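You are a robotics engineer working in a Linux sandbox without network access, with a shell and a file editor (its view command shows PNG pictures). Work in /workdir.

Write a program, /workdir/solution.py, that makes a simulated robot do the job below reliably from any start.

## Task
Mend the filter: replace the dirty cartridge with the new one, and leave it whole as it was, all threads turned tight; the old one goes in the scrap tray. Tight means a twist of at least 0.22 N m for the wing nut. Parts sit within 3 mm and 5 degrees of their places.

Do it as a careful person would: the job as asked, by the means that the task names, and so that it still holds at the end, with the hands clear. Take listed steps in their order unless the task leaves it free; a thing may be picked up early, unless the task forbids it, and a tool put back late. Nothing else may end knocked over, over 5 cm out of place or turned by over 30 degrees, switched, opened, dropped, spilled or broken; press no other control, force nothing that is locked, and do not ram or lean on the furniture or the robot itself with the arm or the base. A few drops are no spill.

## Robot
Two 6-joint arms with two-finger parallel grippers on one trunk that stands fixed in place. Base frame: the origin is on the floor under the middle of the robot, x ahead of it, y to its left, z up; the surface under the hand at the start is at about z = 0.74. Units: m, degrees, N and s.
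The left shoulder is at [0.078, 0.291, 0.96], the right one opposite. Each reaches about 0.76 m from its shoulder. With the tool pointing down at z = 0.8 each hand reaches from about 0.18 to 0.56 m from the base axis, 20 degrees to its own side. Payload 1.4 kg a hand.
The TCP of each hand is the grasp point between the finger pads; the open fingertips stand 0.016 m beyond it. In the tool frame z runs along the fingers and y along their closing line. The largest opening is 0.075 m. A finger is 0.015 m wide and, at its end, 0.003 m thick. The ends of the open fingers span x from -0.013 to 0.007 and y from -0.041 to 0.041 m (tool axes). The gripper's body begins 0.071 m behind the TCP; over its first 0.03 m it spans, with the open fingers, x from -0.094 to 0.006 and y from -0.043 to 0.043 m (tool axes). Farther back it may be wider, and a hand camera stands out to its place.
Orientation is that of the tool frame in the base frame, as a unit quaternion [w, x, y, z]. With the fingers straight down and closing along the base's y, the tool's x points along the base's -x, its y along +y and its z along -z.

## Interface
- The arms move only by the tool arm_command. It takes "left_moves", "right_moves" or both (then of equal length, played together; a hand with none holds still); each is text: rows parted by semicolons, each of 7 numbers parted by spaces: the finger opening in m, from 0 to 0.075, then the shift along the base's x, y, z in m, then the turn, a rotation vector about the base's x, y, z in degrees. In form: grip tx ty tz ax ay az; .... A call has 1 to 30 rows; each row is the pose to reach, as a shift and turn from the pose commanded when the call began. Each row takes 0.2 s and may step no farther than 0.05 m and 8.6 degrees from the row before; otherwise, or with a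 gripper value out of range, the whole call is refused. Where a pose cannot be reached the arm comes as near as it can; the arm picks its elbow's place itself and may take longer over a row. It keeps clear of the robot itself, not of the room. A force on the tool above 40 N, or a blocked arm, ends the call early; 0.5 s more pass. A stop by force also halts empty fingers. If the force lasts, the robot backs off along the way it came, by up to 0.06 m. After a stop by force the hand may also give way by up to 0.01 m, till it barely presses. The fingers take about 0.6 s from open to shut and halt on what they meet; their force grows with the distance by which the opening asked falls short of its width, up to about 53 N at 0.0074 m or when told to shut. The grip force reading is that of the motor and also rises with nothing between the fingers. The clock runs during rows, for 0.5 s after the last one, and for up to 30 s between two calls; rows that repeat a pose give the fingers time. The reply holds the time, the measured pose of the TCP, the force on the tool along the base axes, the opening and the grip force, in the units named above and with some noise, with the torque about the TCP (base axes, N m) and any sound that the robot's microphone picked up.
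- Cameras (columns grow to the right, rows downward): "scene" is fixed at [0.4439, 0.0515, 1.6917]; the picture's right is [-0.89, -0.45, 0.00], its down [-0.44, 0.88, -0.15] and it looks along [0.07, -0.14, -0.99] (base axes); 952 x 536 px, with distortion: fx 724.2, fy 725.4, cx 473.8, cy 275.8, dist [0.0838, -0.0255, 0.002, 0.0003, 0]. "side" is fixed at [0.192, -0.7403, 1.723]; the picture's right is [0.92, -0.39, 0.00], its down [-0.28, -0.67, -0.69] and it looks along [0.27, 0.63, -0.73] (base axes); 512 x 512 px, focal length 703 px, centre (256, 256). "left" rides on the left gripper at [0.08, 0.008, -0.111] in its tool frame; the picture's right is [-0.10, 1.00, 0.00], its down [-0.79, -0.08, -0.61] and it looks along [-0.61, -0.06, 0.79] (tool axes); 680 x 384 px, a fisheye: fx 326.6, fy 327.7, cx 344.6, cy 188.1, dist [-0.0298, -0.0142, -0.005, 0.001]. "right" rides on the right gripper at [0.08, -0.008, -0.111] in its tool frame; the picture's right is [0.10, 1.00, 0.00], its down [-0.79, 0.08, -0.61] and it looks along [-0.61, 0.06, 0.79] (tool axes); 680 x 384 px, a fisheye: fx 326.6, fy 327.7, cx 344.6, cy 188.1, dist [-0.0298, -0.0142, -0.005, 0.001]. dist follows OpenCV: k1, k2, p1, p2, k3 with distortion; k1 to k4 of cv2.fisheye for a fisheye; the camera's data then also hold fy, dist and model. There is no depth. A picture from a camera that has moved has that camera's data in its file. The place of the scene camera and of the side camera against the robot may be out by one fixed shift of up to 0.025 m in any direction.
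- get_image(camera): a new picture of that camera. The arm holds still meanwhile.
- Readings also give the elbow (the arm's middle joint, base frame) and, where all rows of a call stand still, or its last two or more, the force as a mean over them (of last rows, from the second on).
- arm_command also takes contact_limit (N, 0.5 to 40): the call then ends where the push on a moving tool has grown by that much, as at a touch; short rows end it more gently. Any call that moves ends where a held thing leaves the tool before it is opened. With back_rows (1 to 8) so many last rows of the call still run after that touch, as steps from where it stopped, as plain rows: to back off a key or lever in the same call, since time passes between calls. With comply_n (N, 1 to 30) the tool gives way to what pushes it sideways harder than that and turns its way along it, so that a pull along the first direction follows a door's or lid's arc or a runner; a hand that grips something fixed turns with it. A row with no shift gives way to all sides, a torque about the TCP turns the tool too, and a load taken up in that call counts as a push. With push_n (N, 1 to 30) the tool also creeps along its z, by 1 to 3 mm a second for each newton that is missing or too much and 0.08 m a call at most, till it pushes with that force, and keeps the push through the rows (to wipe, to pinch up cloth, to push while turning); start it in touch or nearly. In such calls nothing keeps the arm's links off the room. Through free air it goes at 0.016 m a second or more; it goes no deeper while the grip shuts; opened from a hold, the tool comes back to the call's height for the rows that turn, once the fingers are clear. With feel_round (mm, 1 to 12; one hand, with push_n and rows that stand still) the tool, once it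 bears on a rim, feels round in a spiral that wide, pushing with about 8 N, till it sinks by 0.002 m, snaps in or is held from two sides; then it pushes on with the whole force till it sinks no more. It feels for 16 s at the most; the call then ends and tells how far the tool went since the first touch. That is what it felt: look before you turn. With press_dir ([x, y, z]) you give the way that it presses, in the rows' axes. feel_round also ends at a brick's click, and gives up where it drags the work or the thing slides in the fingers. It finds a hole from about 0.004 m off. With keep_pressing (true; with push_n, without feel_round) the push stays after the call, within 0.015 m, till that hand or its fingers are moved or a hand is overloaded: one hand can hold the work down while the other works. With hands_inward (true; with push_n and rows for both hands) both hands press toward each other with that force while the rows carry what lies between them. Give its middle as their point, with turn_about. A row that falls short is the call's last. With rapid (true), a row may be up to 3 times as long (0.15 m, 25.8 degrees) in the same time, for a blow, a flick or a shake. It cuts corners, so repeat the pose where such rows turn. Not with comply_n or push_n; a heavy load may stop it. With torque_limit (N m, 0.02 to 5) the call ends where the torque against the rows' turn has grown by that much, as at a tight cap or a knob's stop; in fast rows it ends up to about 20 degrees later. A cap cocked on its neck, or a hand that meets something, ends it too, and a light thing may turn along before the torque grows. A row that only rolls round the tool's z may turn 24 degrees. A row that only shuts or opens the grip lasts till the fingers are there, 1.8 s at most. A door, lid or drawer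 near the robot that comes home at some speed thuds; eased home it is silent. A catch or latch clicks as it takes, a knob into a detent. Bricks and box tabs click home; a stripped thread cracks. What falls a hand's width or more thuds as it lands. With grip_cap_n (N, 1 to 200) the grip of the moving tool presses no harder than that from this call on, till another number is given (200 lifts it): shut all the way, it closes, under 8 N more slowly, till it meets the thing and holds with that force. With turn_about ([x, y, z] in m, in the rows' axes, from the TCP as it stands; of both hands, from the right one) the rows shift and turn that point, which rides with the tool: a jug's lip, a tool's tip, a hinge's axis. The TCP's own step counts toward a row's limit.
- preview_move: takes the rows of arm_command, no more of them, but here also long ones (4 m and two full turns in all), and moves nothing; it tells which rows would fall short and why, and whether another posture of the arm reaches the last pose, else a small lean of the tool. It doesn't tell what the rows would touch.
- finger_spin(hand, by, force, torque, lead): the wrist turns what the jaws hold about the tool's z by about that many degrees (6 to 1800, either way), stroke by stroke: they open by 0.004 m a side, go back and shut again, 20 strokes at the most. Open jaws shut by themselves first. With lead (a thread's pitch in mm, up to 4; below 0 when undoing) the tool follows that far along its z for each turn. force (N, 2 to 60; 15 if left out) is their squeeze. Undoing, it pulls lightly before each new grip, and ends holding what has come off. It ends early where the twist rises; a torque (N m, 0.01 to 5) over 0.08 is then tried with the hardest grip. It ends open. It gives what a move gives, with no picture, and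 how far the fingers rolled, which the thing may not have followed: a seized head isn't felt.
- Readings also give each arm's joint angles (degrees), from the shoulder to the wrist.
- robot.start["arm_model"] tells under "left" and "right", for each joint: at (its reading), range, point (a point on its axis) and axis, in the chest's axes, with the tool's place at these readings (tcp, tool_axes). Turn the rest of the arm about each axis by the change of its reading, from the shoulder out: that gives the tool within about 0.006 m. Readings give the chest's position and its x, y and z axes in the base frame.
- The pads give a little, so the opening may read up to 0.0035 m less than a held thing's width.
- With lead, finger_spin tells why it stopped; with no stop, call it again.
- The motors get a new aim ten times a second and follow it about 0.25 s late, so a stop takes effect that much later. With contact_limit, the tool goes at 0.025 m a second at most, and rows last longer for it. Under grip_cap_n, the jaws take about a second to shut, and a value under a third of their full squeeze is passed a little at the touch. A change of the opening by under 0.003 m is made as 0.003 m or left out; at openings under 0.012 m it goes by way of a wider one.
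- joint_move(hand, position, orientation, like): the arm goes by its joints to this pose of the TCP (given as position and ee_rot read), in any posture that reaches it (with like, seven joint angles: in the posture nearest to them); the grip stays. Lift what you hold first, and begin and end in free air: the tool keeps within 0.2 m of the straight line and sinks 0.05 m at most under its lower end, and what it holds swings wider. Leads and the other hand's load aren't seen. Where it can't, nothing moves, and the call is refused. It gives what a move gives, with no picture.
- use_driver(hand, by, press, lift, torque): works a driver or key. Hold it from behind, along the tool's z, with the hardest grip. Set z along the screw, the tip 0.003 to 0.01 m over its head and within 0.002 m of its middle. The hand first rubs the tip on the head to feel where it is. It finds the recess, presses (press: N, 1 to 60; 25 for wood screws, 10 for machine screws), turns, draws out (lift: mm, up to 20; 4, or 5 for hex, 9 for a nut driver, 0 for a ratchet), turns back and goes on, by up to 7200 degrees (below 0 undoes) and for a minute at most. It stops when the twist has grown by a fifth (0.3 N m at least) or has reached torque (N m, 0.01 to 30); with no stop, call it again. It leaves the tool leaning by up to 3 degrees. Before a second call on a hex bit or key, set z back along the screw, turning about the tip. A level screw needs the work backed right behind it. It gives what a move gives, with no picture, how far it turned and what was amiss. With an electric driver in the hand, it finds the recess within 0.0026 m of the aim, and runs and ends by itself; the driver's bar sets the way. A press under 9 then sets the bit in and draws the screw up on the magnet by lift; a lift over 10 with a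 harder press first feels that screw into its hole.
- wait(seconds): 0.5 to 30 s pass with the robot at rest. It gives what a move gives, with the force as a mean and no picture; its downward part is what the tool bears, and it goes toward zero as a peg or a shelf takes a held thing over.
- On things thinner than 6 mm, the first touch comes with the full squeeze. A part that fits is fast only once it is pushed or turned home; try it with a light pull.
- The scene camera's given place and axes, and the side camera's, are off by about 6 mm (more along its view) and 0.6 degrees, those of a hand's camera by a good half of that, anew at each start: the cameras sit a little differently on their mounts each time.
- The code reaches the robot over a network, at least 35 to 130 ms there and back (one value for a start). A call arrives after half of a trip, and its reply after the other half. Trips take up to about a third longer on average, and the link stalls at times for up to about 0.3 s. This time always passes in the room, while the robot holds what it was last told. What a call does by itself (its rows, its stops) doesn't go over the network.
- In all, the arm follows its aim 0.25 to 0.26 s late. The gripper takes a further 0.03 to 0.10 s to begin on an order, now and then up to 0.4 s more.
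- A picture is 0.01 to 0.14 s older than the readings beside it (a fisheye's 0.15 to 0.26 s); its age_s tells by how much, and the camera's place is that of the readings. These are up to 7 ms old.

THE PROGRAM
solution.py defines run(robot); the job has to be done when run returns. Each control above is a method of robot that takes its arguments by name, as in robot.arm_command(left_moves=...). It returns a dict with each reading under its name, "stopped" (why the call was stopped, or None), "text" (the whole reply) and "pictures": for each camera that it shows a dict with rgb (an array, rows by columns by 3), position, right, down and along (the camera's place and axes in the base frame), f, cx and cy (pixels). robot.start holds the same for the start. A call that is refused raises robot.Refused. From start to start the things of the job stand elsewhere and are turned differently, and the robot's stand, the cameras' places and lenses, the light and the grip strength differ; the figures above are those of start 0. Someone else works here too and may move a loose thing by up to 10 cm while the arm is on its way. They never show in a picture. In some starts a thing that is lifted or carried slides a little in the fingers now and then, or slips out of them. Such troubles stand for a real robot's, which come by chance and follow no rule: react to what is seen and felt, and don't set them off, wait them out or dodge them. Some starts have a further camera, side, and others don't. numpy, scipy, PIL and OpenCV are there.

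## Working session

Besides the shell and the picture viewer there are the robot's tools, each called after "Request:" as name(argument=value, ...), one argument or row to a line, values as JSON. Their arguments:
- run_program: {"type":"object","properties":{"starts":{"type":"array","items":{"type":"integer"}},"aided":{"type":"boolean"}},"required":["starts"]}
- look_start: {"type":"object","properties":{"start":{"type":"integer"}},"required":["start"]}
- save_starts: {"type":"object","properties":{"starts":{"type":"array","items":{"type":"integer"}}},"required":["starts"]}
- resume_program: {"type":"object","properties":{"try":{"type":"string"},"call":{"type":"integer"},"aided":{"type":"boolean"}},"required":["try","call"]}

Start 0 reads:
clock: 0.0
left_position: [0.3006, 0.1525, 1.0265]
left_ee_rot: [0.011, 0.002, 1.0, -0.004]
left_wrist_force: [0.3, -0.1, -0.1]
left_torque: [-0.01, -0.02, 0.0]
left_opening: 0.0751
left_finger_force: 0.0
left_joint angles: [27.5, 10.3, 0.0, 82.5, 85.8, 90.2, 27.3]
left_elbow: [0.12, 0.2692, 1.2199]
right_position: [0.2599, -0.0806, 1.0265]
right_ee_rot: [-0.001, -0.002, 1.0, 0.003]
right_wrist_force: [-0.3, -0.4, 0.5]
right_torque: [0.01, -0.01, 0.01]
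right_opening: 0.0751
right_finger_force: 0.0
right_joint angles: [41.8, 13.2, 0.0, 79.1, 87.5, 89.6, 41.6]
right_elbow: [0.1198, -0.246, 1.217]
chest position: [-0.0, -0.0, 0.96]
chest axes: [[1.0, 0.0, 0.0], [0.0, 1.0, 0.0], [0.0, 0.0, 1.0]]
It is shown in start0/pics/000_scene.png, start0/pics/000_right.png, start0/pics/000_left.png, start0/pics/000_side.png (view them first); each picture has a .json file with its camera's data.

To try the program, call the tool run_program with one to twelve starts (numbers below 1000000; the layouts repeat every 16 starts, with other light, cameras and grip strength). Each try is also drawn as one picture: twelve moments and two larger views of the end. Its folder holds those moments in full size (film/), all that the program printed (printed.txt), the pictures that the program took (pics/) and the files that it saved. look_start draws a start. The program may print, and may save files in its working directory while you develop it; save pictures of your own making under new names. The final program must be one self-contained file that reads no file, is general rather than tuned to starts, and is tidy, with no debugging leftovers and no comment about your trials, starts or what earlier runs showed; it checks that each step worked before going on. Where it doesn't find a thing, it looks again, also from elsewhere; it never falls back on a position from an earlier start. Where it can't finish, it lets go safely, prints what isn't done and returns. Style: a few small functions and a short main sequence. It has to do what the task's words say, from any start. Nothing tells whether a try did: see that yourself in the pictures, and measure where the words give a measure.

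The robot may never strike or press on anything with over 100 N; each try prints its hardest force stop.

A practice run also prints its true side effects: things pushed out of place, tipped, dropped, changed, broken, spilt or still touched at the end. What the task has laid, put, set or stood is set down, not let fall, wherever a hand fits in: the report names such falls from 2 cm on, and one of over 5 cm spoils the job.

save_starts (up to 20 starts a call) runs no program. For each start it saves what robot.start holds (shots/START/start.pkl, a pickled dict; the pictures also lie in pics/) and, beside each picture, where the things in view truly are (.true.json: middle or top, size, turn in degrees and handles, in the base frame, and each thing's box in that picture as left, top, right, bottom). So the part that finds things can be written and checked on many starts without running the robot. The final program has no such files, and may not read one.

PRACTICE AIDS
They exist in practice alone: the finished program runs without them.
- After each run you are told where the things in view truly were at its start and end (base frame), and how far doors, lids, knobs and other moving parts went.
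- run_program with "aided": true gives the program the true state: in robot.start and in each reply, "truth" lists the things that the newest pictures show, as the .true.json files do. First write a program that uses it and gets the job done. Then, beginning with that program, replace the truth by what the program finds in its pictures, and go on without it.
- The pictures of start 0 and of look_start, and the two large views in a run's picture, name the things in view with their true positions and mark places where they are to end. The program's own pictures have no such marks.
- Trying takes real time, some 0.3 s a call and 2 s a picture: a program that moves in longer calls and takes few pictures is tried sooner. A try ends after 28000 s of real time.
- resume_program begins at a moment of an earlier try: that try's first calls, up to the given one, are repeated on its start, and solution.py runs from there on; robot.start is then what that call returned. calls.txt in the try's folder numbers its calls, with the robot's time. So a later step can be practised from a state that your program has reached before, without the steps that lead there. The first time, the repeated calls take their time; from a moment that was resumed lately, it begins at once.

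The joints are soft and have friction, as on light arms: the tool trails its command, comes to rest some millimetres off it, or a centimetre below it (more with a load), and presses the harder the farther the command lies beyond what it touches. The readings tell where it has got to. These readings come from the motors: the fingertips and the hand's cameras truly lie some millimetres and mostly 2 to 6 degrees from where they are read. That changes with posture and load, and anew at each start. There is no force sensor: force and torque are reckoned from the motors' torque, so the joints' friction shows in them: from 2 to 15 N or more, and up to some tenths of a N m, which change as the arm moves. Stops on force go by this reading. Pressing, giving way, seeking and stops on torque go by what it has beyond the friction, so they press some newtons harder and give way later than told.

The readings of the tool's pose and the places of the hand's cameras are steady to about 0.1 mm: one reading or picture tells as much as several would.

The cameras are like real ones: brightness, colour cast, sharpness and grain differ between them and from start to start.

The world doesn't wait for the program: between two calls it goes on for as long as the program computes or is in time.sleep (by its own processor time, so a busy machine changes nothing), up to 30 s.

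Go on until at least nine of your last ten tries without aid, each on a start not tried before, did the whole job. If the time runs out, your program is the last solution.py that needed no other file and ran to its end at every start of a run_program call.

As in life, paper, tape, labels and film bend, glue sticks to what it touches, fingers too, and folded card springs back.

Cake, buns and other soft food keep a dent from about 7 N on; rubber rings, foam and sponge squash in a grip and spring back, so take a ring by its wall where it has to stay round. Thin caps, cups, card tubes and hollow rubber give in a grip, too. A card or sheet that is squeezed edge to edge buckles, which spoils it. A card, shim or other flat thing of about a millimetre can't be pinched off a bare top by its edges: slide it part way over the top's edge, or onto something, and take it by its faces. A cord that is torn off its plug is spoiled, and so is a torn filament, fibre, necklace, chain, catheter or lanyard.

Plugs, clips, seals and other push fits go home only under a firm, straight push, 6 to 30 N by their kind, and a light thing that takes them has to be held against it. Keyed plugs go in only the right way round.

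```bash
cd /workdir; ls -laR . | head -60; for f in start0/pics/*.json; do echo $f; cat $f; echo; done; nproc; free -g; python3 -c "import cv2, numpy, scipy; print(cv2.__version__, numpy.__version__, scipy.__version__)"
```

```text
.:
total 16
drwxr-xr-x  4 agent agent 4096 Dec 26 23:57 .
drwxr-xr-x 22 root  root  4096 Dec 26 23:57 ..
drwxr-xr-x  2 agent agent 4096 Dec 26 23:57 pics
drwxr-xr-x  3 agent agent 4096 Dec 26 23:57 start0

./pics:
total 8
drwxr-xr-x 2 agent agent 4096 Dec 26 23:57 .
drwxr-xr-x 4 agent agent 4096 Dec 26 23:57 ..

./start0:
total 12
drwxr-xr-x 3 agent agent 4096 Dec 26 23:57 .
drwxr-xr-x 4 agent agent 4096 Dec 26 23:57 ..
drwxr-xr-x 2 agent agent 4096 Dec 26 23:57 pics

./start0/pics:
total 1772
drwxr-xr-x 2 agent agent   4096 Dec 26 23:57 .
drwxr-xr-x 3 agent agent   4096 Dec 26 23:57 ..
-rw-r--r-- 1 agent agent    276 Jan  1  1970 000_left.json
-rw-r--r-- 1 agent agent 369256 Jan  1  1970 000_left.png
-rw-r--r-- 1 agent agent    274 Jan  1  1970 000_right.json
-rw-r--r-- 1 agent agent 335922 Jan  1  1970 000_right.png
-rw-r--r-- 1 agent agent    276 Jan  1  1970 000_scene.json
-rw-r--r-- 1 agent agent 694606 Jan  1  1970 000_scene.png
-rw-r--r-- 1 agent agent    196 Jan  1  1970 000_side.json
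-rw-r--r-- 1 agent agent 378672 Jan  1  1970 000_side.png
start0/pics/000_left.json
{"position": [0.2171, 0.1618, 1.1346], "right": [0.1007, 0.9949, -0.0028], "down": [0.7719, -0.0764, 0.6311], "along": [0.6277, -0.0657, -0.7757], "f": 326.6, "cx": 344.6, "cy": 188.1, "fy": 327.7, "dist": [-0.0298, -0.0142, -0.005, 0.001], "model": "fisheye", "age_s": 0.243}
start0/pics/000_right.json
{"position": [0.1796, -0.0889, 1.1367], "right": [-0.1008, 0.9948, 0.0094], "down": [0.7872, 0.074, 0.6123], "along": [0.6085, 0.0692, -0.7906], "f": 326.6, "cx": 344.6, "cy": 188.1, "fy": 327.7, "dist": [-0.0298, -0.0142, -0.005, 0.001], "model": "fisheye", "age_s": 0.236}
start0/pics/000_scene.json
{"position": [0.4439, 0.0515, 1.6917], "right": [-0.8942, -0.4477, 0.0], "down": [-0.4424, 0.8836, -0.1531], "along": [0.0685, -0.1369, -0.9882], "f": 724.2, "cx": 473.8, "cy": 275.8, "fy": 725.4, "dist": [0.0838, -0.0255, 0.002, 0.0003, 0], "model": "radial", "age_s": 0.043}
start0/pics/000_side.json
{"position": [0.192, -0.7403, 1.723], "right": [0.9212, -0.389, 0.0], "down": [-0.2827, -0.6695, -0.6869], "along": [0.2672, 0.6328, -0.7267], "f": 703.4, "cx": 256.0, "cy": 256.0, "age_s": 0.042}
2
               total        used        free      shared  buff/cache   available
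Mem:               3           0           3           0           0           3
Swap:              0           0           0
4.12.0 2.3.5 1.16.1
```

View /workdir/start0/pics/000_scene.png

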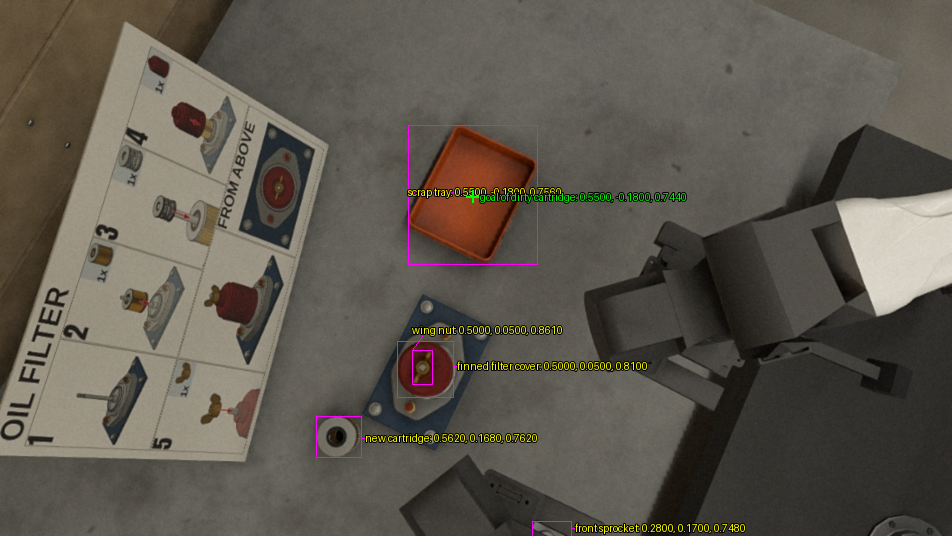

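View /workdir/start0/pics/000_right.png

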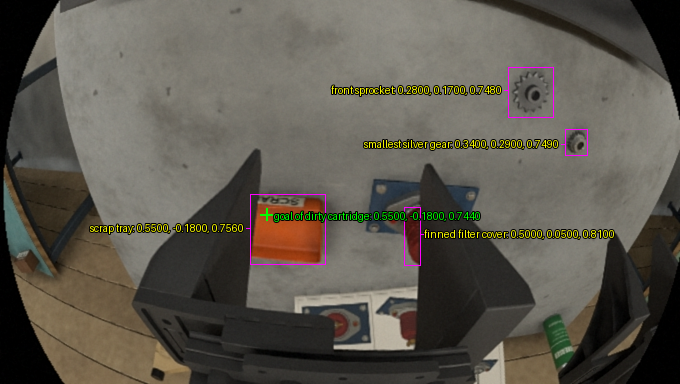

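View /workdir/start0/pics/000_left.png

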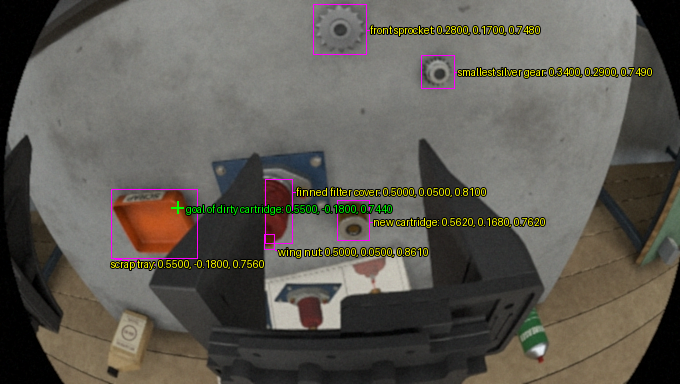

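View /workdir/start0/pics/000_side.png

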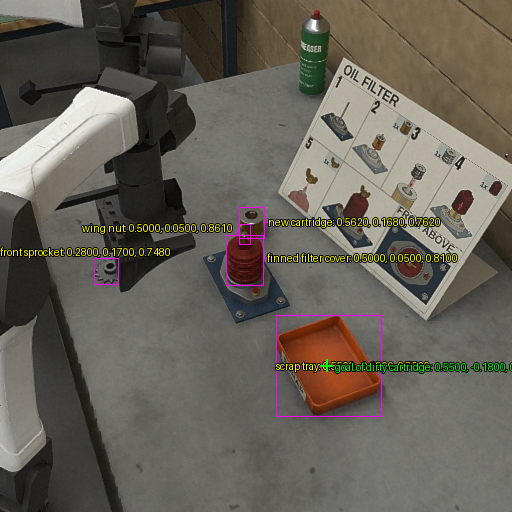

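Request:
save_starts(
  starts=[0,1,2,3,4,5,6,7,8,9,10,11,12,13,14,15],
)

```text
shots/0: start.pkl, pics/000_scene.true.json, pics/000_right.true.json, pics/000_left.true.json, pics/000_side.true.json
shots/1: start.pkl, pics/000_scene.true.json, pics/000_right.true.json, pics/000_left.true.json, pics/000_side.true.json
shots/2: start.pkl, pics/000_scene.true.json, pics/000_right.true.json, pics/000_left.true.json, pics/000_side.true.json
shots/3: start.pkl, pics/000_scene.true.json, pics/000_right.true.json, pics/000_left.true.json, pics/000_side.true.json
shots/4: start.pkl, pics/000_scene.true.json, pics/000_right.true.json, pics/000_left.true.json, pics/000_side.true.json
shots/5: start.pkl, pics/000_scene.true.json, pics/000_right.true.json, pics/000_left.true.json, pics/000_side.true.json
shots/6: start.pkl, pics/000_scene.true.json, pics/000_right.true.json, pics/000_left.true.json, pics/000_side.true.json
shots/7: start.pkl, pics/000_scene.true.json, pics/000_right.true.json, pics/000_left.true.json, pics/000_side.true.json
shots/8: start.pkl, pics/000_scene.true.json, pics/000_right.true.json, pics/000_left.true.json, pics/000_side.true.json
shots/9: start.pkl, pics/000_scene.true.json, pics/000_right.true.json, pics/000_left.true.json, pics/000_side.true.json
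shots/10: start.pkl, pics/000_scene.true.json, pics/000_right.true.json, pics/000_left.true.json, pics/000_side.true.json
shots/11: start.pkl, pics/000_scene.true.json, pics/000_right.true.json, pics/000_left.true.json, pics/000_side.true.json
shots/12: start.pkl, pics/000_scene.true.json, pics/000_right.true.json, pics/000_left.true.json, pics/000_side.true.json
shots/13: start.pkl, pics/000_scene.true.json, pics/000_right.true.json, pics/000_left.true.json, pics/000_side.true.json
shots/14: start.pkl, pics/000_scene.true.json, pics/000_right.true.json, pics/000_left.true.json, pics/000_side.true.json
shots/15: start.pkl, pics/000_scene.true.json, pics/000_right.true.json, pics/000_left.true.json, pics/000_side.true.json
```

```bash
cd /workdir; python3 -c "
from PIL import Image
im=Image.open('start0/pics/000_scene.png').crop((0,10,340,470)).rotate(-65,expand=True,resample=Image.BICUBIC)
im=im.resize((im.width*2+300,int(im.height*(im.width*2+300)/im.width)),Image.LANCZOS); im.save('/tmp/card.png')
"; ls -R . | head -80
```

```text
.:
pics
shots
start0

./pics:

./shots:
0
1
10
11
12
13
14
15
2
3
4
5
6
7
8
9

./shots/0:
pics
start.pkl

./shots/0/pics:
000_left.json
000_left.png
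000_left.true.json
000_right.json
000_right.png
000_right.true.json
000_scene.json
000_scene.png
000_scene.true.json
000_side.json
000_side.png
000_side.true.json

./shots/1:
pics
start.pkl

./shots/1/pics:
000_left.json
000_left.png
000_left.true.json
000_right.json
000_right.png
000_right.true.json
000_scene.json
000_scene.png
000_scene.true.json
000_side.json
000_side.png
000_side.true.json

./shots/10:
pics
start.pkl

./shots/10/pics:
000_left.json
000_left.png
000_left.true.json
000_right.json
000_right.png
000_right.true.json
000_scene.json
000_scene.png
000_scene.true.json
000_side.json
000_side.png
000_side.true.json

./shots/11:
```

View /tmp/card.png

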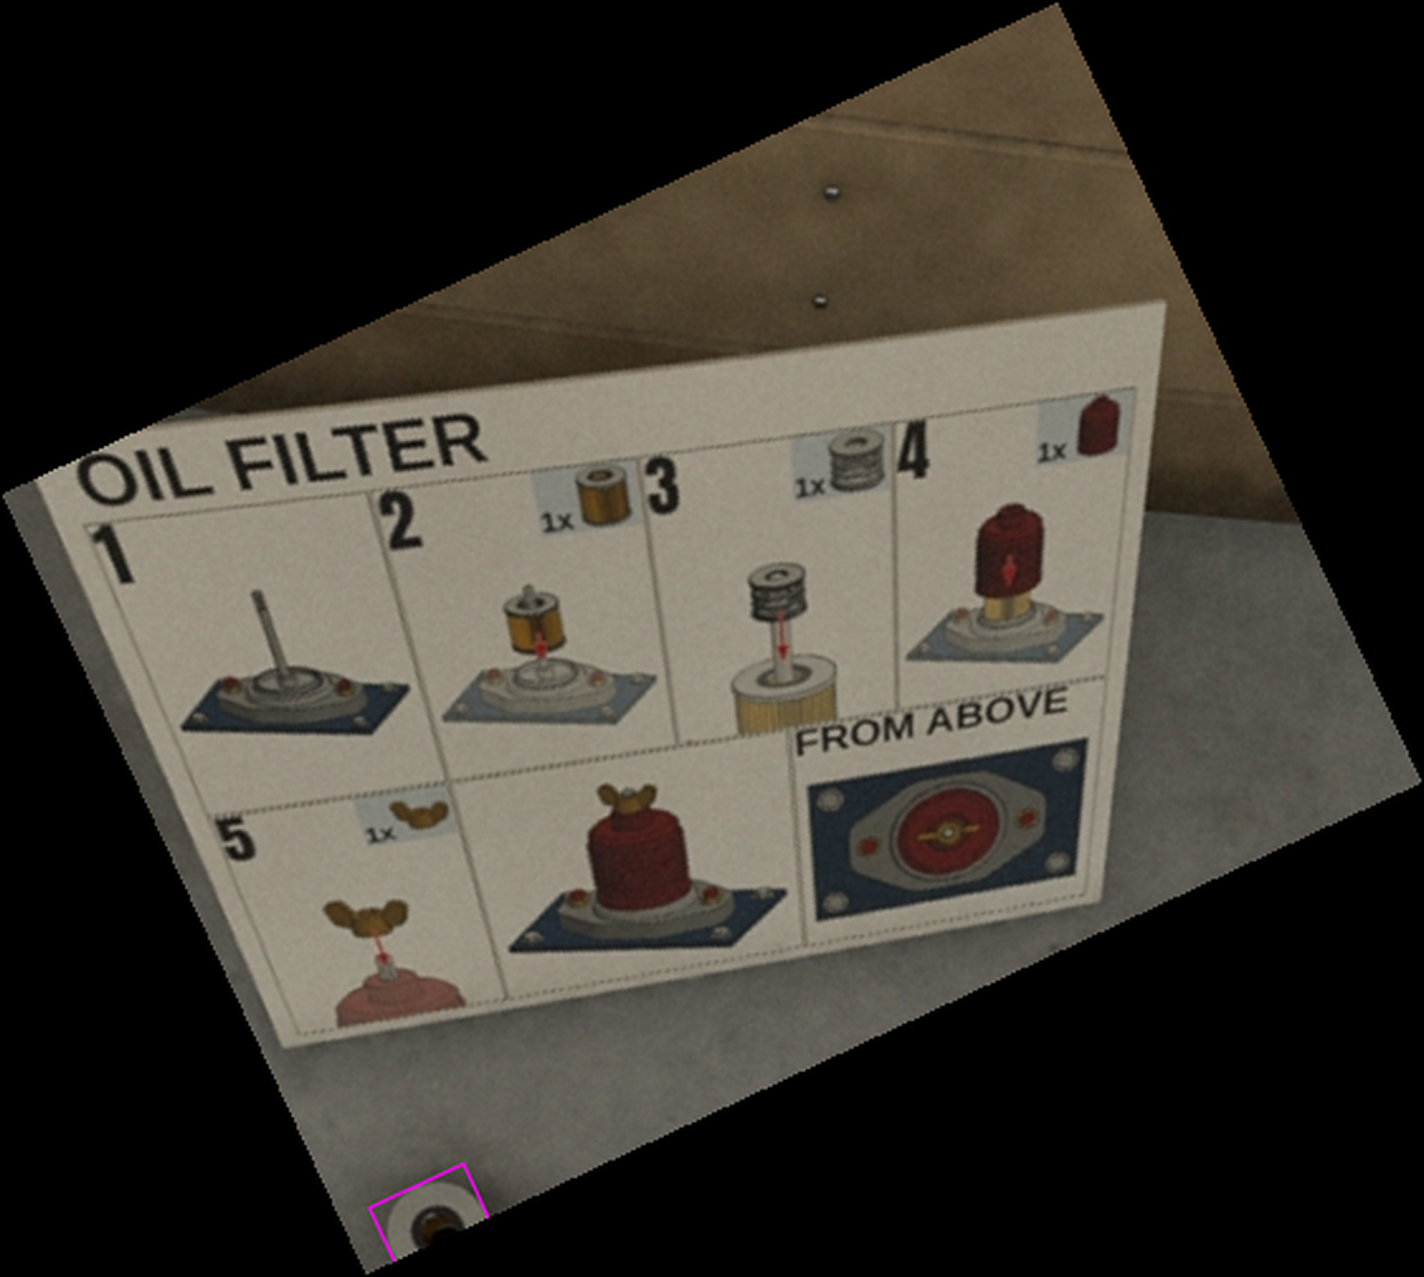

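```bash
cd /workdir; cat shots/0/pics/000_scene.true.json; echo; python3 -c "
import pickle
s=pickle.load(open('shots/0/start.pkl','rb'))
for k,v in s.items():
    if k=='pictures':
        for c,p in v.items(): print(c,{a:(b if a!='rgb' else b.shape) for a,b in p.items()})
    else: print(k,':',v)
"
python3 - <<'E'
import json,glob
for i in range(16):
    d={}
    for f in glob.glob(f'/workdir/shots/{i}/pics/*.true.json'):
        j=json.load(open(f))
        for t in (j if isinstance(j,list) else j.get('things',j)):
            d[t['name']]=t
    print(i)
    for n,t in d.items(): print('   ',{k:v for k,v in t.items() if k!='box'})
E
```

```text
{"time_s": 0.0, "things": [{"name": "new cartridge", "centre": [0.562, 0.168, 0.762], "size": [0.047, 0.047, 0.044], "yaw": -121.0, "tilt": 0, "foot_top_z": [0.74, 0.784], "box": [316, 416, 361, 457]}, {"name": "finned filter cover", "centre": [0.5, 0.05, 0.81], "size": [0.065, 0.065, 0.081], "yaw": -90.0, "tilt": 0, "foot_top_z": [0.77, 0.851], "box": [397, 341, 453, 397]}, {"name": "wing nut", "centre": [0.5, 0.05, 0.861], "size": [0.04, 0.019, 0.02], "yaw": -90.0, "tilt": 0, "foot_top_z": [0.851, 0.871], "box": [412, 350, 432, 384]}, {"name": "scrap", "top": [0.55, -0.18, 0.744], "size": [0.144, 0.114], "yaw": -90.0}, {"name": "front sprocket", "centre": [0.28, 0.17, 0.748], "size": [0.063, 0.062, 0.016], "yaw": -78.0, "tilt": 0, "foot_top_z": [0.74, 0.756], "box": [532, 521, 571, 544]}, {"name": "smallest silver gear", "centre": [0.34, 0.29, 0.749], "size": [0.04, 0.039, 0.018], "yaw": -94.0, "tilt": 0, "foot_top_z": [0.74, 0.758]}, {"name": "scrap tray", "centre": [0.55, -0.18, 0.756], "size": [0.15, 0.12, 0.032], "yaw": -90.0, "tilt": 0, "foot_top_z": [0.74, 0.772], "box": [408, 125, 537, 264]}]}
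stopped : None
text : clock: 0.0
left_position: [0.3006, 0.1525, 1.0265]
left_ee_rot: [0.011, 0.002, 1.0, -0.004]
left_wrist_force: [0.3, -0.1, -0.1]
left_torque: [-0.01, -0.02, 0.0]
left_opening: 0.0751
left_finger_force: 0.0
left_joint angles: [27.5, 10.3, 0.0, 82.5, 85.8, 90.2, 27.3]
left_elbow: [0.12, 0.2692, 1.2199]
right_position: [0.2599, -0.0806, 1.0265]
right_ee_rot: [-0.001, -0.002, 1.0, 0.003]
right_wrist_force: [-0.3, -0.4, 0.5]
right_torque: [0.01, -0.01, 0.01]
right_opening: 0.0751
right_finger_force: 0.0
right_joint angles: [41.8, 13.2, 0.0, 79.1, 87.5, 89.6, 41.6]
right_elbow: [0.1198, -0.246, 1.217]
chest position: [-0.0, -0.0, 0.96]
chest axes: [[1.0, 0.0, 0.0], [0.0, 1.0, 0.0], [0.0, 0.0, 1.0]]
clock : 0.0
left_position : [0.3006, 0.1525, 1.0265]
left_ee_rot : [0.011, 0.002, 1.0, -0.004]
left_wrist_force : [0.3, -0.1, -0.1]
left_torque : [-0.01, -0.02, 0.0]
left_opening : 0.0751
left_finger_force : 0.0
left_joint angles : [27.5, 10.3, 0.0, 82.5, 85.8, 90.2, 27.3]
left_elbow : [0.12, 0.2692, 1.2199]
right_position : [0.2599, -0.0806, 1.0265]
right_ee_rot : [-0.001, -0.002, 1.0, 0.003]
right_wrist_force : [-0.3, -0.4, 0.5]
right_torque : [0.01, -0.01, 0.01]
right_opening : 0.0751
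right_finger_force : 0.0
right_joint angles : [41.8, 13.2, 0.0, 79.1, 87.5, 89.6, 41.6]
right_elbow : [0.1198, -0.246, 1.217]
chest position : [-0.0, -0.0, 0.96]
chest axes : [[1.0, 0.0, 0.0], [0.0, 1.0, 0.0], [0.0, 0.0, 1.0]]
scene {'position': array([0.4439, 0.0515, 1.6917]), 'right': array([-0.8942, -0.4477,  0.    ]), 'down': array([-0.4424,  0.8836, -0.1531]), 'along': array([ 0.0685, -0.1369, -0.9882]), 'f': 724.2, 'cx': 473.8, 'cy': 275.8, 'fy': 725.4, 'dist': array([ 0.0838, -0.0255,  0.002 ,  0.0003,  0.    ]), 'model': 'radial', 'age_s': 0.043, 'rgb': (536, 952, 3)}
right {'position': array([ 0.1796, -0.0889,  1.1367]), 'right': array([-0.1008,  0.9948,  0.0094]), 'down': array([0.7872, 0.074 , 0.6123]), 'along': array([ 0.6085,  0.0692, -0.7906]), 'f': 326.6, 'cx': 344.6, 'cy': 188.1, 'fy': 327.7, 'dist': array([-0.0298, -0.0142, -0.005 ,  0.001 ]), 'model': 'fisheye', 'age_s': 0.236, 'rgb': (384, 680, 3)}
left {'position': array([0.2171, 0.1618, 1.1346]), 'right': array([ 0.1007,  0.9949, -0.0028]), 'down': array([ 0.7719, -0.0764,  0.6311]), 'along': array([ 0.6277, -0.0657, -0.7757]), 'f': 326.6, 'cx': 344.6, 'cy': 188.1, 'fy': 327.7, 'dist': array([-0.0298, -0.0142, -0.005 ,  0.001 ]), 'model': 'fisheye', 'age_s': 0.243, 'rgb': (384, 680, 3)}
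side {'position': array([ 0.192 , -0.7403,  1.723 ]), 'right': array([ 0.9212, -0.389 ,  0.    ]), 'down': array([-0.2827, -0.6695, -0.6869]), 'along': array([ 0.2672,  0.6328, -0.7267]), 'f': 703.4, 'cx': 256.0, 'cy': 256.0, 'age_s': 0.042, 'rgb': (512, 512, 3)}
arm_model : {'left': {'at': [27.49, 10.31, 0.0, 82.53, 85.81, 90.19, 27.32], 'range': [[-148.0, 173.0], [-88.0, 118.0], [0.0, 0.0], [2.0, 175.0], [-88.0, 88.0], [2.0, 178.0], [-118.0, 118.0]], 'point': [[0.06, 0.3, -0.0409], [0.0777, 0.2907, 0.0], [0.0777, 0.2907, 0.0], [0.1196, 0.2689, 0.2597], [0.3393, 0.1546, 0.3075], [0.3759, 0.1356, 0.2345], [0.3417, 0.1535, 0.1983]], 'axis': [[0.0, 0.0, -1.0], [0.4616, 0.8871, 0.0], [0.0, 0.0, 0.0], [0.4616, 0.8871, 0.0], [0.4616, 0.8871, 0.0], [0.8868, -0.4615, 0.0236], [-0.0224, 0.008, 0.9997]], 'slides': [False, False, False, False, False, False, False], 'tcp': [0.3006, 0.1526, 0.0663], 'tool_axes': [[-0.9997, 0.0029, -0.0225], [0.0031, 1.0, -0.0079], [0.0224, -0.008, -0.9997]]}, 'right': {'at': [41.81, 13.22, 0.0, 79.15, 87.47, 89.63, 41.59], 'range': [[-148.0, 173.0], [-88.0, 118.0], [0.0, 0.0], [2.0, 175.0], [-88.0, 88.0], [2.0, 178.0], [-118.0, 118.0]], 'point': [[0.06, -0.3, -0.0409], [0.0749, -0.2866, 0.0], [0.0749, -0.2866, 0.0], [0.1199, -0.2464, 0.257], [0.3042, -0.0816, 0.3069], [0.3338, -0.0551, 0.233], [0.3043, -0.0812, 0.1976]], 'axis': [[0.0, 0.0, 1.0], [-0.6666, 0.7454, 0.0], [0.0, 0.0, 0.0], [-0.6666, 0.7454, 0.0], [-0.6666, 0.7454, 0.0], [-0.7454, -0.6666, -0.003], [-0.0021, 0.0069, -1.0]], 'slides': [False, False, False, False, False, False, False], 'tcp': [0.26, -0.0805, 0.0667], 'tool_axes': [[-1.0, -0.0039, 0.0021], [-0.0039, 1.0, 0.0069], [-0.0021, 0.0069, -1.0]]}}
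0
    {'name': 'new cartridge', 'centre': [0.562, 0.168, 0.762], 'size': [0.047, 0.047, 0.044], 'yaw': -121.0, 'tilt': 0, 'foot_top_z': [0.74, 0.784]}
    {'name': 'finned filter cover', 'centre': [0.5, 0.05, 0.81], 'size': [0.065, 0.065, 0.081], 'yaw': -90.0, 'tilt': 0, 'foot_top_z': [0.77, 0.851]}
    {'name': 'wing nut', 'centre': [0.5, 0.05, 0.861], 'size': [0.04, 0.019, 0.02], 'yaw': -90.0, 'tilt': 0, 'foot_top_z': [0.851, 0.871]}
    {'name': 'scrap', 'top': [0.55, -0.18, 0.744], 'size': [0.144, 0.114], 'yaw': -90.0}
    {'name': 'front sprocket', 'centre': [0.28, 0.17, 0.748], 'size': [0.063, 0.062, 0.016], 'yaw': -78.0, 'tilt': 0, 'foot_top_z': [0.74, 0.756]}
    {'name': 'smallest silver gear', 'centre': [0.34, 0.29, 0.749], 'size': [0.04, 0.039, 0.018], 'yaw': -94.0, 'tilt': 0, 'foot_top_z': [0.74, 0.758]}
    {'name': 'scrap tray', 'centre': [0.55, -0.18, 0.756], 'size': [0.15, 0.12, 0.032], 'yaw': -90.0, 'tilt': 0, 'foot_top_z': [0.74, 0.772]}
1
    {'name': 'new cartridge', 'centre': [0.54, 0.221, 0.762], 'size': [0.047, 0.047, 0.044], 'yaw': -79.0, 'tilt': 0, 'foot_top_z': [0.74, 0.784]}
    {'name': 'finned filter cover', 'centre': [0.5, 0.05, 0.81], 'size': [0.065, 0.065, 0.081], 'yaw': -90.0, 'tilt': 0, 'foot_top_z': [0.77, 0.851]}
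    {'name': 'wing nut', 'centre': [0.5, 0.05, 0.861], 'size': [0.04, 0.019, 0.02], 'yaw': -90.0, 'tilt': 0, 'foot_top_z': [0.851, 0.871]}
    {'name': 'scrap', 'top': [0.55, -0.18, 0.744], 'size': [0.144, 0.114], 'yaw': -90.0}
    {'name': 'front sprocket', 'centre': [0.28, 0.17, 0.748], 'size': [0.063, 0.062, 0.016], 'yaw': -78.0, 'tilt': 0, 'foot_top_z': [0.74, 0.756]}
    {'name': 'smallest silver gear', 'centre': [0.34, 0.29, 0.749], 'size': [0.04, 0.039, 0.018], 'yaw': -94.0, 'tilt': 0, 'foot_top_z': [0.74, 0.758]}
    {'name': 'scrap tray', 'centre': [0.55, -0.18, 0.756], 'size': [0.15, 0.12, 0.032], 'yaw': -90.0, 'tilt': 0, 'foot_top_z': [0.74, 0.772]}
2
    {'name': 'new cartridge', 'centre': [0.437, 0.225, 0.762], 'size': [0.047, 0.047, 0.044], 'yaw': -118.0, 'tilt': 0, 'foot_top_z': [0.74, 0.784]}
    {'name': 'finned filter cover', 'centre': [0.5, 0.05, 0.81], 'size': [0.065, 0.065, 0.081], 'yaw': -90.0, 'tilt': 0, 'foot_top_z': [0.77, 0.851]}
    {'name': 'wing nut', 'centre': [0.5, 0.05, 0.861], 'size': [0.04, 0.019, 0.02], 'yaw': -90.0, 'tilt': 0, 'foot_top_z': [0.851, 0.871]}
    {'name': 'scrap', 'top': [0.55, -0.18, 0.744], 'size': [0.144, 0.114], 'yaw': -90.0}
    {'name': 'front sprocket', 'centre': [0.28, 0.17, 0.748], 'size': [0.063, 0.062, 0.016], 'yaw': -78.0, 'tilt': 0, 'foot_top_z': [0.74, 0.756]}
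    {'name': 'smallest silver gear', 'centre': [0.34, 0.29, 0.749], 'size': [0.04, 0.039, 0.018], 'yaw': -94.0, 'tilt': 0, 'foot_top_z': [0.74, 0.758]}
    {'name': 'scrap tray', 'centre': [0.55, -0.18, 0.756], 'size': [0.15, 0.12, 0.032], 'yaw': -90.0, 'tilt': 0, 'foot_top_z': [0.74, 0.772]}
3
    {'name': 'new cartridge', 'centre': [0.408, 0.222, 0.762], 'size': [0.047, 0.047, 0.044], 'yaw': -56.0, 'tilt': 0, 'foot_top_z': [0.74, 0.784]}
    {'name': 'finned filter cover', 'centre': [0.5, 0.1, 0.81], 'size': [0.065, 0.065, 0.081], 'yaw': -90.0, 'tilt': 0, 'foot_top_z': [0.77, 0.851]}
    {'name': 'wing nut', 'centre': [0.5, 0.1, 0.861], 'size': [0.04, 0.019, 0.02], 'yaw': -90.0, 'tilt': 0, 'foot_top_z': [0.851, 0.871]}
    {'name': 'scrap', 'top': [0.55, -0.13, 0.744], 'size': [0.144, 0.114], 'yaw': -90.0}
    {'name': 'scrap tray', 'centre': [0.55, -0.13, 0.756], 'size': [0.15, 0.12, 0.032], 'yaw': -90.0, 'tilt': 0, 'foot_top_z': [0.74, 0.772]}
    {'name': 'front sprocket', 'centre': [0.28, 0.22, 0.748], 'size': [0.063, 0.062, 0.016], 'yaw': -78.0, 'tilt': 0, 'foot_top_z': [0.74, 0.756]}
    {'name': 'smallest silver gear', 'centre': [0.34, 0.34, 0.749], 'size': [0.04, 0.039, 0.018], 'yaw': -94.0, 'tilt': 0, 'foot_top_z': [0.74, 0.758]}
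4
    {'name': 'new cartridge', 'centre': [0.549, 0.234, 0.762], 'size': [0.047, 0.047, 0.044], 'yaw': -82.0, 'tilt': 0, 'foot_top_z': [0.74, 0.784]}
    {'name': 'finned filter cover', 'centre': [0.5, 0.05, 0.81], 'size': [0.065, 0.065, 0.081], 'yaw': -90.0, 'tilt': 0, 'foot_top_z': [0.77, 0.851]}
    {'name': 'wing nut', 'centre': [0.5, 0.05, 0.861], 'size': [0.04, 0.019, 0.02], 'yaw': -90.0, 'tilt': 0, 'foot_top_z': [0.851, 0.871]}
    {'name': 'scrap', 'top': [0.55, -0.18, 0.744], 'size': [0.144, 0.114], 'yaw': -90.0}
    {'name': 'scrap tray', 'centre': [0.55, -0.18, 0.756], 'size': [0.15, 0.12, 0.032], 'yaw': -90.0, 'tilt': 0, 'foot_top_z': [0.74, 0.772]}
    {'name': 'front sprocket', 'centre': [0.28, 0.17, 0.748], 'size': [0.063, 0.062, 0.016], 'yaw': -78.0, 'tilt': 0, 'foot_top_z': [0.74, 0.756]}
    {'name': 'smallest silver gear', 'centre': [0.34, 0.29, 0.749], 'size': [0.04, 0.039, 0.018], 'yaw': -94.0, 'tilt': 0, 'foot_top_z': [0.74, 0.758]}
5
    {'name': 'new cartridge', 'centre': [0.454, 0.205, 0.762], 'size': [0.047, 0.047, 0.044], 'yaw': -119.0, 'tilt': 0, 'foot_top_z': [0.74, 0.784]}
    {'name': 'finned filter cover', 'centre': [0.5, 0.05, 0.81], 'size': [0.065, 0.065, 0.081], 'yaw': -90.0, 'tilt': 0, 'foot_top_z': [0.77, 0.851]}
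    {'name': 'wing nut', 'centre': [0.5, 0.05, 0.861], 'size': [0.04, 0.019, 0.02], 'yaw': -90.0, 'tilt': 0, 'foot_top_z': [0.851, 0.871]}
    {'name': 'scrap', 'top': [0.55, -0.18, 0.744], 'size': [0.144, 0.114], 'yaw': -90.0}
    {'name': 'scrap tray', 'centre': [0.55, -0.18, 0.756], 'size': [0.15, 0.12, 0.032], 'yaw': -90.0, 'tilt': 0, 'foot_top_z': [0.74, 0.772]}
    {'name': 'front sprocket', 'centre': [0.28, 0.17, 0.748], 'size': [0.063, 0.062, 0.016], 'yaw': -78.0, 'tilt': 0, 'foot_top_z': [0.74, 0.756]}
    {'name': 'smallest silver gear', 'centre': [0.34, 0.29, 0.749], 'size': [0.04, 0.039, 0.018], 'yaw': -94.0, 'tilt': 0, 'foot_top_z': [0.74, 0.758]}
6
    {'name': 'new cartridge', 'centre': [0.488, 0.235, 0.762], 'size': [0.047, 0.047, 0.044], 'yaw': -104.0, 'tilt': 0, 'foot_top_z': [0.74, 0.784]}
    {'name': 'finned filter cover', 'centre': [0.5, 0.05, 0.81], 'size': [0.065, 0.065, 0.081], 'yaw': -90.0, 'tilt': 0, 'foot_top_z': [0.77, 0.851]}
    {'name': 'wing nut', 'centre': [0.5, 0.05, 0.861], 'size': [0.04, 0.019, 0.02], 'yaw': -90.0, 'tilt': 0, 'foot_top_z': [0.851, 0.871]}
    {'name': 'scrap', 'top': [0.55, -0.18, 0.744], 'size': [0.144, 0.114], 'yaw': -90.0}
    {'name': 'scrap tray', 'centre': [0.55, -0.18, 0.756], 'size': [0.15, 0.12, 0.032], 'yaw': -90.0, 'tilt': 0, 'foot_top_z': [0.74, 0.772]}
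    {'name': 'front sprocket', 'centre': [0.28, 0.17, 0.748], 'size': [0.063, 0.062, 0.016], 'yaw': -78.0, 'tilt': 0, 'foot_top_z': [0.74, 0.756]}
    {'name': 'smallest silver gear', 'centre': [0.34, 0.29, 0.749], 'size': [0.04, 0.039, 0.018], 'yaw': -94.0, 'tilt': 0, 'foot_top_z': [0.74, 0.758]}
7
    {'name': 'new cartridge', 'centre': [0.532, 0.247, 0.762], 'size': [0.047, 0.047, 0.044], 'yaw': -103.0, 'tilt': 0, 'foot_top_z': [0.74, 0.784]}
    {'name': 'finned filter cover', 'centre': [0.5, 0.05, 0.81], 'size': [0.065, 0.065, 0.081], 'yaw': -90.0, 'tilt': 0, 'foot_top_z': [0.77, 0.851]}
    {'name': 'wing nut', 'centre': [0.5, 0.05, 0.861], 'size': [0.04, 0.019, 0.02], 'yaw': -90.0, 'tilt': 0, 'foot_top_z': [0.851, 0.871]}
    {'name': 'scrap', 'top': [0.55, -0.18, 0.744], 'size': [0.144, 0.114], 'yaw': -90.0}
    {'name': 'scrap tray', 'centre': [0.55, -0.18, 0.756], 'size': [0.15, 0.12, 0.032], 'yaw': -90.0, 'tilt': 0, 'foot_top_z': [0.74, 0.772]}
    {'name': 'front sprocket', 'centre': [0.28, 0.17, 0.748], 'size': [0.063, 0.062, 0.016], 'yaw': -78.0, 'tilt': 0, 'foot_top_z': [0.74, 0.756]}
    {'name': 'smallest silver gear', 'centre': [0.34, 0.29, 0.749], 'size': [0.04, 0.039, 0.018], 'yaw': -94.0, 'tilt': 0, 'foot_top_z': [0.74, 0.758]}
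8
    {'name': 'new cartridge', 'centre': [0.53, 0.274, 0.762], 'size': [0.047, 0.047, 0.044], 'yaw': -89.0, 'tilt': 0, 'foot_top_z': [0.74, 0.784]}
    {'name': 'finned filter cover', 'centre': [0.5, 0.05, 0.81], 'size': [0.065, 0.065, 0.081], 'yaw': -90.0, 'tilt': 0, 'foot_top_z': [0.77, 0.851]}
    {'name': 'wing nut', 'centre': [0.5, 0.05, 0.861], 'size': [0.04, 0.019, 0.02], 'yaw': -90.0, 'tilt': 0, 'foot_top_z': [0.851, 0.871]}
    {'name': 'scrap', 'top': [0.55, -0.18, 0.744], 'size': [0.144, 0.114], 'yaw': -90.0}
    {'name': 'front sprocket', 'centre': [0.28, 0.17, 0.748], 'size': [0.063, 0.062, 0.016], 'yaw': -78.0, 'tilt': 0, 'foot_top_z': [0.74, 0.756]}
    {'name': 'smallest silver gear', 'centre': [0.34, 0.29, 0.749], 'size': [0.04, 0.039, 0.018], 'yaw': -94.0, 'tilt': 0, 'foot_top_z': [0.74, 0.758]}
    {'name': 'scrap tray', 'centre': [0.55, -0.18, 0.756], 'size': [0.15, 0.12, 0.032], 'yaw': -90.0, 'tilt': 0, 'foot_top_z': [0.74, 0.772]}
9
    {'name': 'new cartridge', 'centre': [0.554, 0.199, 0.762], 'size': [0.047, 0.047, 0.044], 'yaw': -117.0, 'tilt': 0, 'foot_top_z': [0.74, 0.784]}
    {'name': 'finned filter cover', 'centre': [0.5, 0.05, 0.81], 'size': [0.065, 0.065, 0.081], 'yaw': -90.0, 'tilt': 0, 'foot_top_z': [0.77, 0.851]}
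    {'name': 'wing nut', 'centre': [0.5, 0.05, 0.861], 'size': [0.04, 0.019, 0.02], 'yaw': -90.0, 'tilt': 0, 'foot_top_z': [0.851, 0.871]}
    {'name': 'scrap', 'top': [0.55, -0.18, 0.744], 'size': [0.144, 0.114], 'yaw': -90.0}
    {'name': 'front sprocket', 'centre': [0.28, 0.17, 0.748], 'size': [0.063, 0.062, 0.016], 'yaw': -78.0, 'tilt': 0, 'foot_top_z': [0.74, 0.756]}
    {'name': 'smallest silver gear', 'centre': [0.34, 0.29, 0.749], 'size': [0.04, 0.039, 0.018], 'yaw': -94.0, 'tilt': 0, 'foot_top_z': [0.74, 0.758]}
    {'name': 'scrap tray', 'centre': [0.55, -0.18, 0.756], 'size': [0.15, 0.12, 0.032], 'yaw': -90.0, 'tilt': 0, 'foot_top_z': [0.74, 0.772]}
10
    {'name': 'new cartridge', 'centre': [0.521, 0.294, 0.762], 'size': [0.047, 0.047, 0.044], 'yaw': -125.0, 'tilt': 0, 'foot_top_z': [0.74, 0.784]}
    {'name': 'finned filter cover', 'centre': [0.5, 0.05, 0.81], 'size': [0.065, 0.065, 0.081], 'yaw': -90.0, 'tilt': 0, 'foot_top_z': [0.77, 0.851]}
    {'name': 'wing nut', 'centre': [0.5, 0.05, 0.861], 'size': [0.04, 0.019, 0.02], 'yaw': -90.0, 'tilt': 0, 'foot_top_z': [0.851, 0.871]}
    {'name': 'scrap', 'top': [0.55, -0.18, 0.744], 'size': [0.144, 0.114], 'yaw': -90.0}
    {'name': 'front sprocket', 'centre': [0.28, 0.17, 0.748], 'size': [0.063, 0.062, 0.016], 'yaw': -78.0, 'tilt': 0, 'foot_top_z': [0.74, 0.756]}
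    {'name': 'smallest silver gear', 'centre': [0.34, 0.29, 0.749], 'size': [0.04, 0.039, 0.018], 'yaw': -94.0, 'tilt': 0, 'foot_top_z': [0.74, 0.758]}
    {'name': 'scrap tray', 'centre': [0.55, -0.18, 0.756], 'size': [0.15, 0.12, 0.032], 'yaw': -90.0, 'tilt': 0, 'foot_top_z': [0.74, 0.772]}
11
    {'name': 'new cartridge', 'centre': [0.564, 0.205, 0.762], 'size': [0.047, 0.047, 0.044], 'yaw': -88.0, 'tilt': 0, 'foot_top_z': [0.74, 0.784]}
    {'name': 'finned filter cover', 'centre': [0.5, 0.05, 0.81], 'size': [0.065, 0.065, 0.081], 'yaw': -90.0, 'tilt': 0, 'foot_top_z': [0.77, 0.851]}
    {'name': 'wing nut', 'centre': [0.5, 0.05, 0.861], 'size': [0.04, 0.019, 0.02], 'yaw': -90.0, 'tilt': 0, 'foot_top_z': [0.851, 0.871]}
    {'name': 'scrap', 'top': [0.55, -0.18, 0.744], 'size': [0.144, 0.114], 'yaw': -90.0}
    {'name': 'front sprocket', 'centre': [0.28, 0.17, 0.748], 'size': [0.063, 0.062, 0.016], 'yaw': -78.0, 'tilt': 0, 'foot_top_z': [0.74, 0.756]}
    {'name': 'smallest silver gear', 'centre': [0.34, 0.29, 0.749], 'size': [0.04, 0.039, 0.018], 'yaw': -94.0, 'tilt': 0, 'foot_top_z': [0.74, 0.758]}
    {'name': 'scrap tray', 'centre': [0.55, -0.18, 0.756], 'size': [0.15, 0.12, 0.032], 'yaw': -90.0, 'tilt': 0, 'foot_top_z': [0.74, 0.772]}
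12
    {'name': 'new cartridge', 'centre': [0.507, 0.231, 0.762], 'size': [0.047, 0.047, 0.044], 'yaw': -53.0, 'tilt': 0, 'foot_top_z': [0.74, 0.784]}
    {'name': 'finned filter cover', 'centre': [0.5, 0.05, 0.81], 'size': [0.065, 0.065, 0.081], 'yaw': -90.0, 'tilt': 0, 'foot_top_z': [0.77, 0.851]}
    {'name': 'wing nut', 'centre': [0.5, 0.05, 0.861], 'size': [0.04, 0.019, 0.02], 'yaw': -90.0, 'tilt': 0, 'foot_top_z': [0.851, 0.871]}
    {'name': 'scrap', 'top': [0.55, -0.18, 0.744], 'size': [0.144, 0.114], 'yaw': -90.0}
    {'name': 'front sprocket', 'centre': [0.28, 0.17, 0.748], 'size': [0.063, 0.062, 0.016], 'yaw': -78.0, 'tilt': 0, 'foot_top_z': [0.74, 0.756]}
    {'name': 'smallest silver gear', 'centre': [0.34, 0.29, 0.749], 'size': [0.04, 0.039, 0.018], 'yaw': -94.0, 'tilt': 0, 'foot_top_z': [0.74, 0.758]}
    {'name': 'scrap tray', 'centre': [0.55, -0.18, 0.756], 'size': [0.15, 0.12, 0.032], 'yaw': -90.0, 'tilt': 0, 'foot_top_z': [0.74, 0.772]}
13
    {'name': 'new cartridge', 'centre': [0.492, 0.25, 0.762], 'size': [0.047, 0.047, 0.044], 'yaw': -61.0, 'tilt': 0, 'foot_top_z': [0.74, 0.784]}
    {'name': 'finned filter cover', 'centre': [0.5, 0.05, 0.81], 'size': [0.065, 0.065, 0.081], 'yaw': -90.0, 'tilt': 0, 'foot_top_z': [0.77, 0.851]}
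    {'name': 'wing nut', 'centre': [0.5, 0.05, 0.861], 'size': [0.04, 0.019, 0.02], 'yaw': -90.0, 'tilt': 0, 'foot_top_z': [0.851, 0.871]}
    {'name': 'scrap', 'top': [0.55, -0.18, 0.744], 'size': [0.144, 0.114], 'yaw': -90.0}
    {'name': 'front sprocket', 'centre': [0.28, 0.17, 0.748], 'size': [0.063, 0.062, 0.016], 'yaw': -78.0, 'tilt': 0, 'foot_top_z': [0.74, 0.756]}
    {'name': 'smallest silver gear', 'centre': [0.34, 0.29, 0.749], 'size': [0.04, 0.039, 0.018], 'yaw': -94.0, 'tilt': 0, 'foot_top_z': [0.74, 0.758]}
    {'name': 'scrap tray', 'centre': [0.55, -0.18, 0.756], 'size': [0.15, 0.12, 0.032], 'yaw': -90.0, 'tilt': 0, 'foot_top_z': [0.74, 0.772]}
14
    {'name': 'new cartridge', 'centre': [0.525, 0.199, 0.762], 'size': [0.047, 0.047, 0.044], 'yaw': -98.0, 'tilt': 0, 'foot_top_z': [0.74, 0.784]}
    {'name': 'finned filter cover', 'centre': [0.5, 0.05, 0.81], 'size': [0.065, 0.065, 0.081], 'yaw': -90.0, 'tilt': 0, 'foot_top_z': [0.77, 0.851]}
    {'name': 'wing nut', 'centre': [0.5, 0.05, 0.861], 'size': [0.04, 0.019, 0.02], 'yaw': -90.0, 'tilt': 0, 'foot_top_z': [0.851, 0.871]}
    {'name': 'scrap', 'top': [0.55, -0.18, 0.744], 'size': [0.144, 0.114], 'yaw': -90.0}
    {'name': 'front sprocket', 'centre': [0.28, 0.17, 0.748], 'size': [0.063, 0.062, 0.016], 'yaw': -78.0, 'tilt': 0, 'foot_top_z': [0.74, 0.756]}
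    {'name': 'smallest silver gear', 'centre': [0.34, 0.29, 0.749], 'size': [0.04, 0.039, 0.018], 'yaw': -94.0, 'tilt': 0, 'foot_top_z': [0.74, 0.758]}
    {'name': 'scrap tray', 'centre': [0.55, -0.18, 0.756], 'size': [0.15, 0.12, 0.032], 'yaw': -90.0, 'tilt': 0, 'foot_top_z': [0.74, 0.772]}
15
    {'name': 'new cartridge', 'centre': [0.448, 0.283, 0.762], 'size': [0.047, 0.047, 0.044], 'yaw': -55.0, 'tilt': 0, 'foot_top_z': [0.74, 0.784]}
    {'name': 'finned filter cover', 'centre': [0.5, 0.05, 0.81], 'size': [0.065, 0.065, 0.081], 'yaw': -90.0, 'tilt': 0, 'foot_top_z': [0.77, 0.851]}
    {'name': 'wing nut', 'centre': [0.5, 0.05, 0.861], 'size': [0.04, 0.019, 0.02], 'yaw': -90.0, 'tilt': 0, 'foot_top_z': [0.851, 0.871]}
    {'name': 'scrap', 'top': [0.55, -0.18, 0.744], 'size': [0.144, 0.114], 'yaw': -90.0}
    {'name': 'scrap tray', 'centre': [0.55, -0.18, 0.756], 'size': [0.15, 0.12, 0.032], 'yaw': -90.0, 'tilt': 0, 'foot_top_z': [0.74, 0.772]}
    {'name': 'front sprocket', 'centre': [0.28, 0.17, 0.748], 'size': [0.063, 0.062, 0.016], 'yaw': -78.0, 'tilt': 0, 'foot_top_z': [0.74, 0.756]}
    {'name': 'smallest silver gear', 'centre': [0.34, 0.29, 0.749], 'size': [0.04, 0.039, 0.018], 'yaw': -94.0, 'tilt': 0, 'foot_top_z': [0.74, 0.758]}
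```

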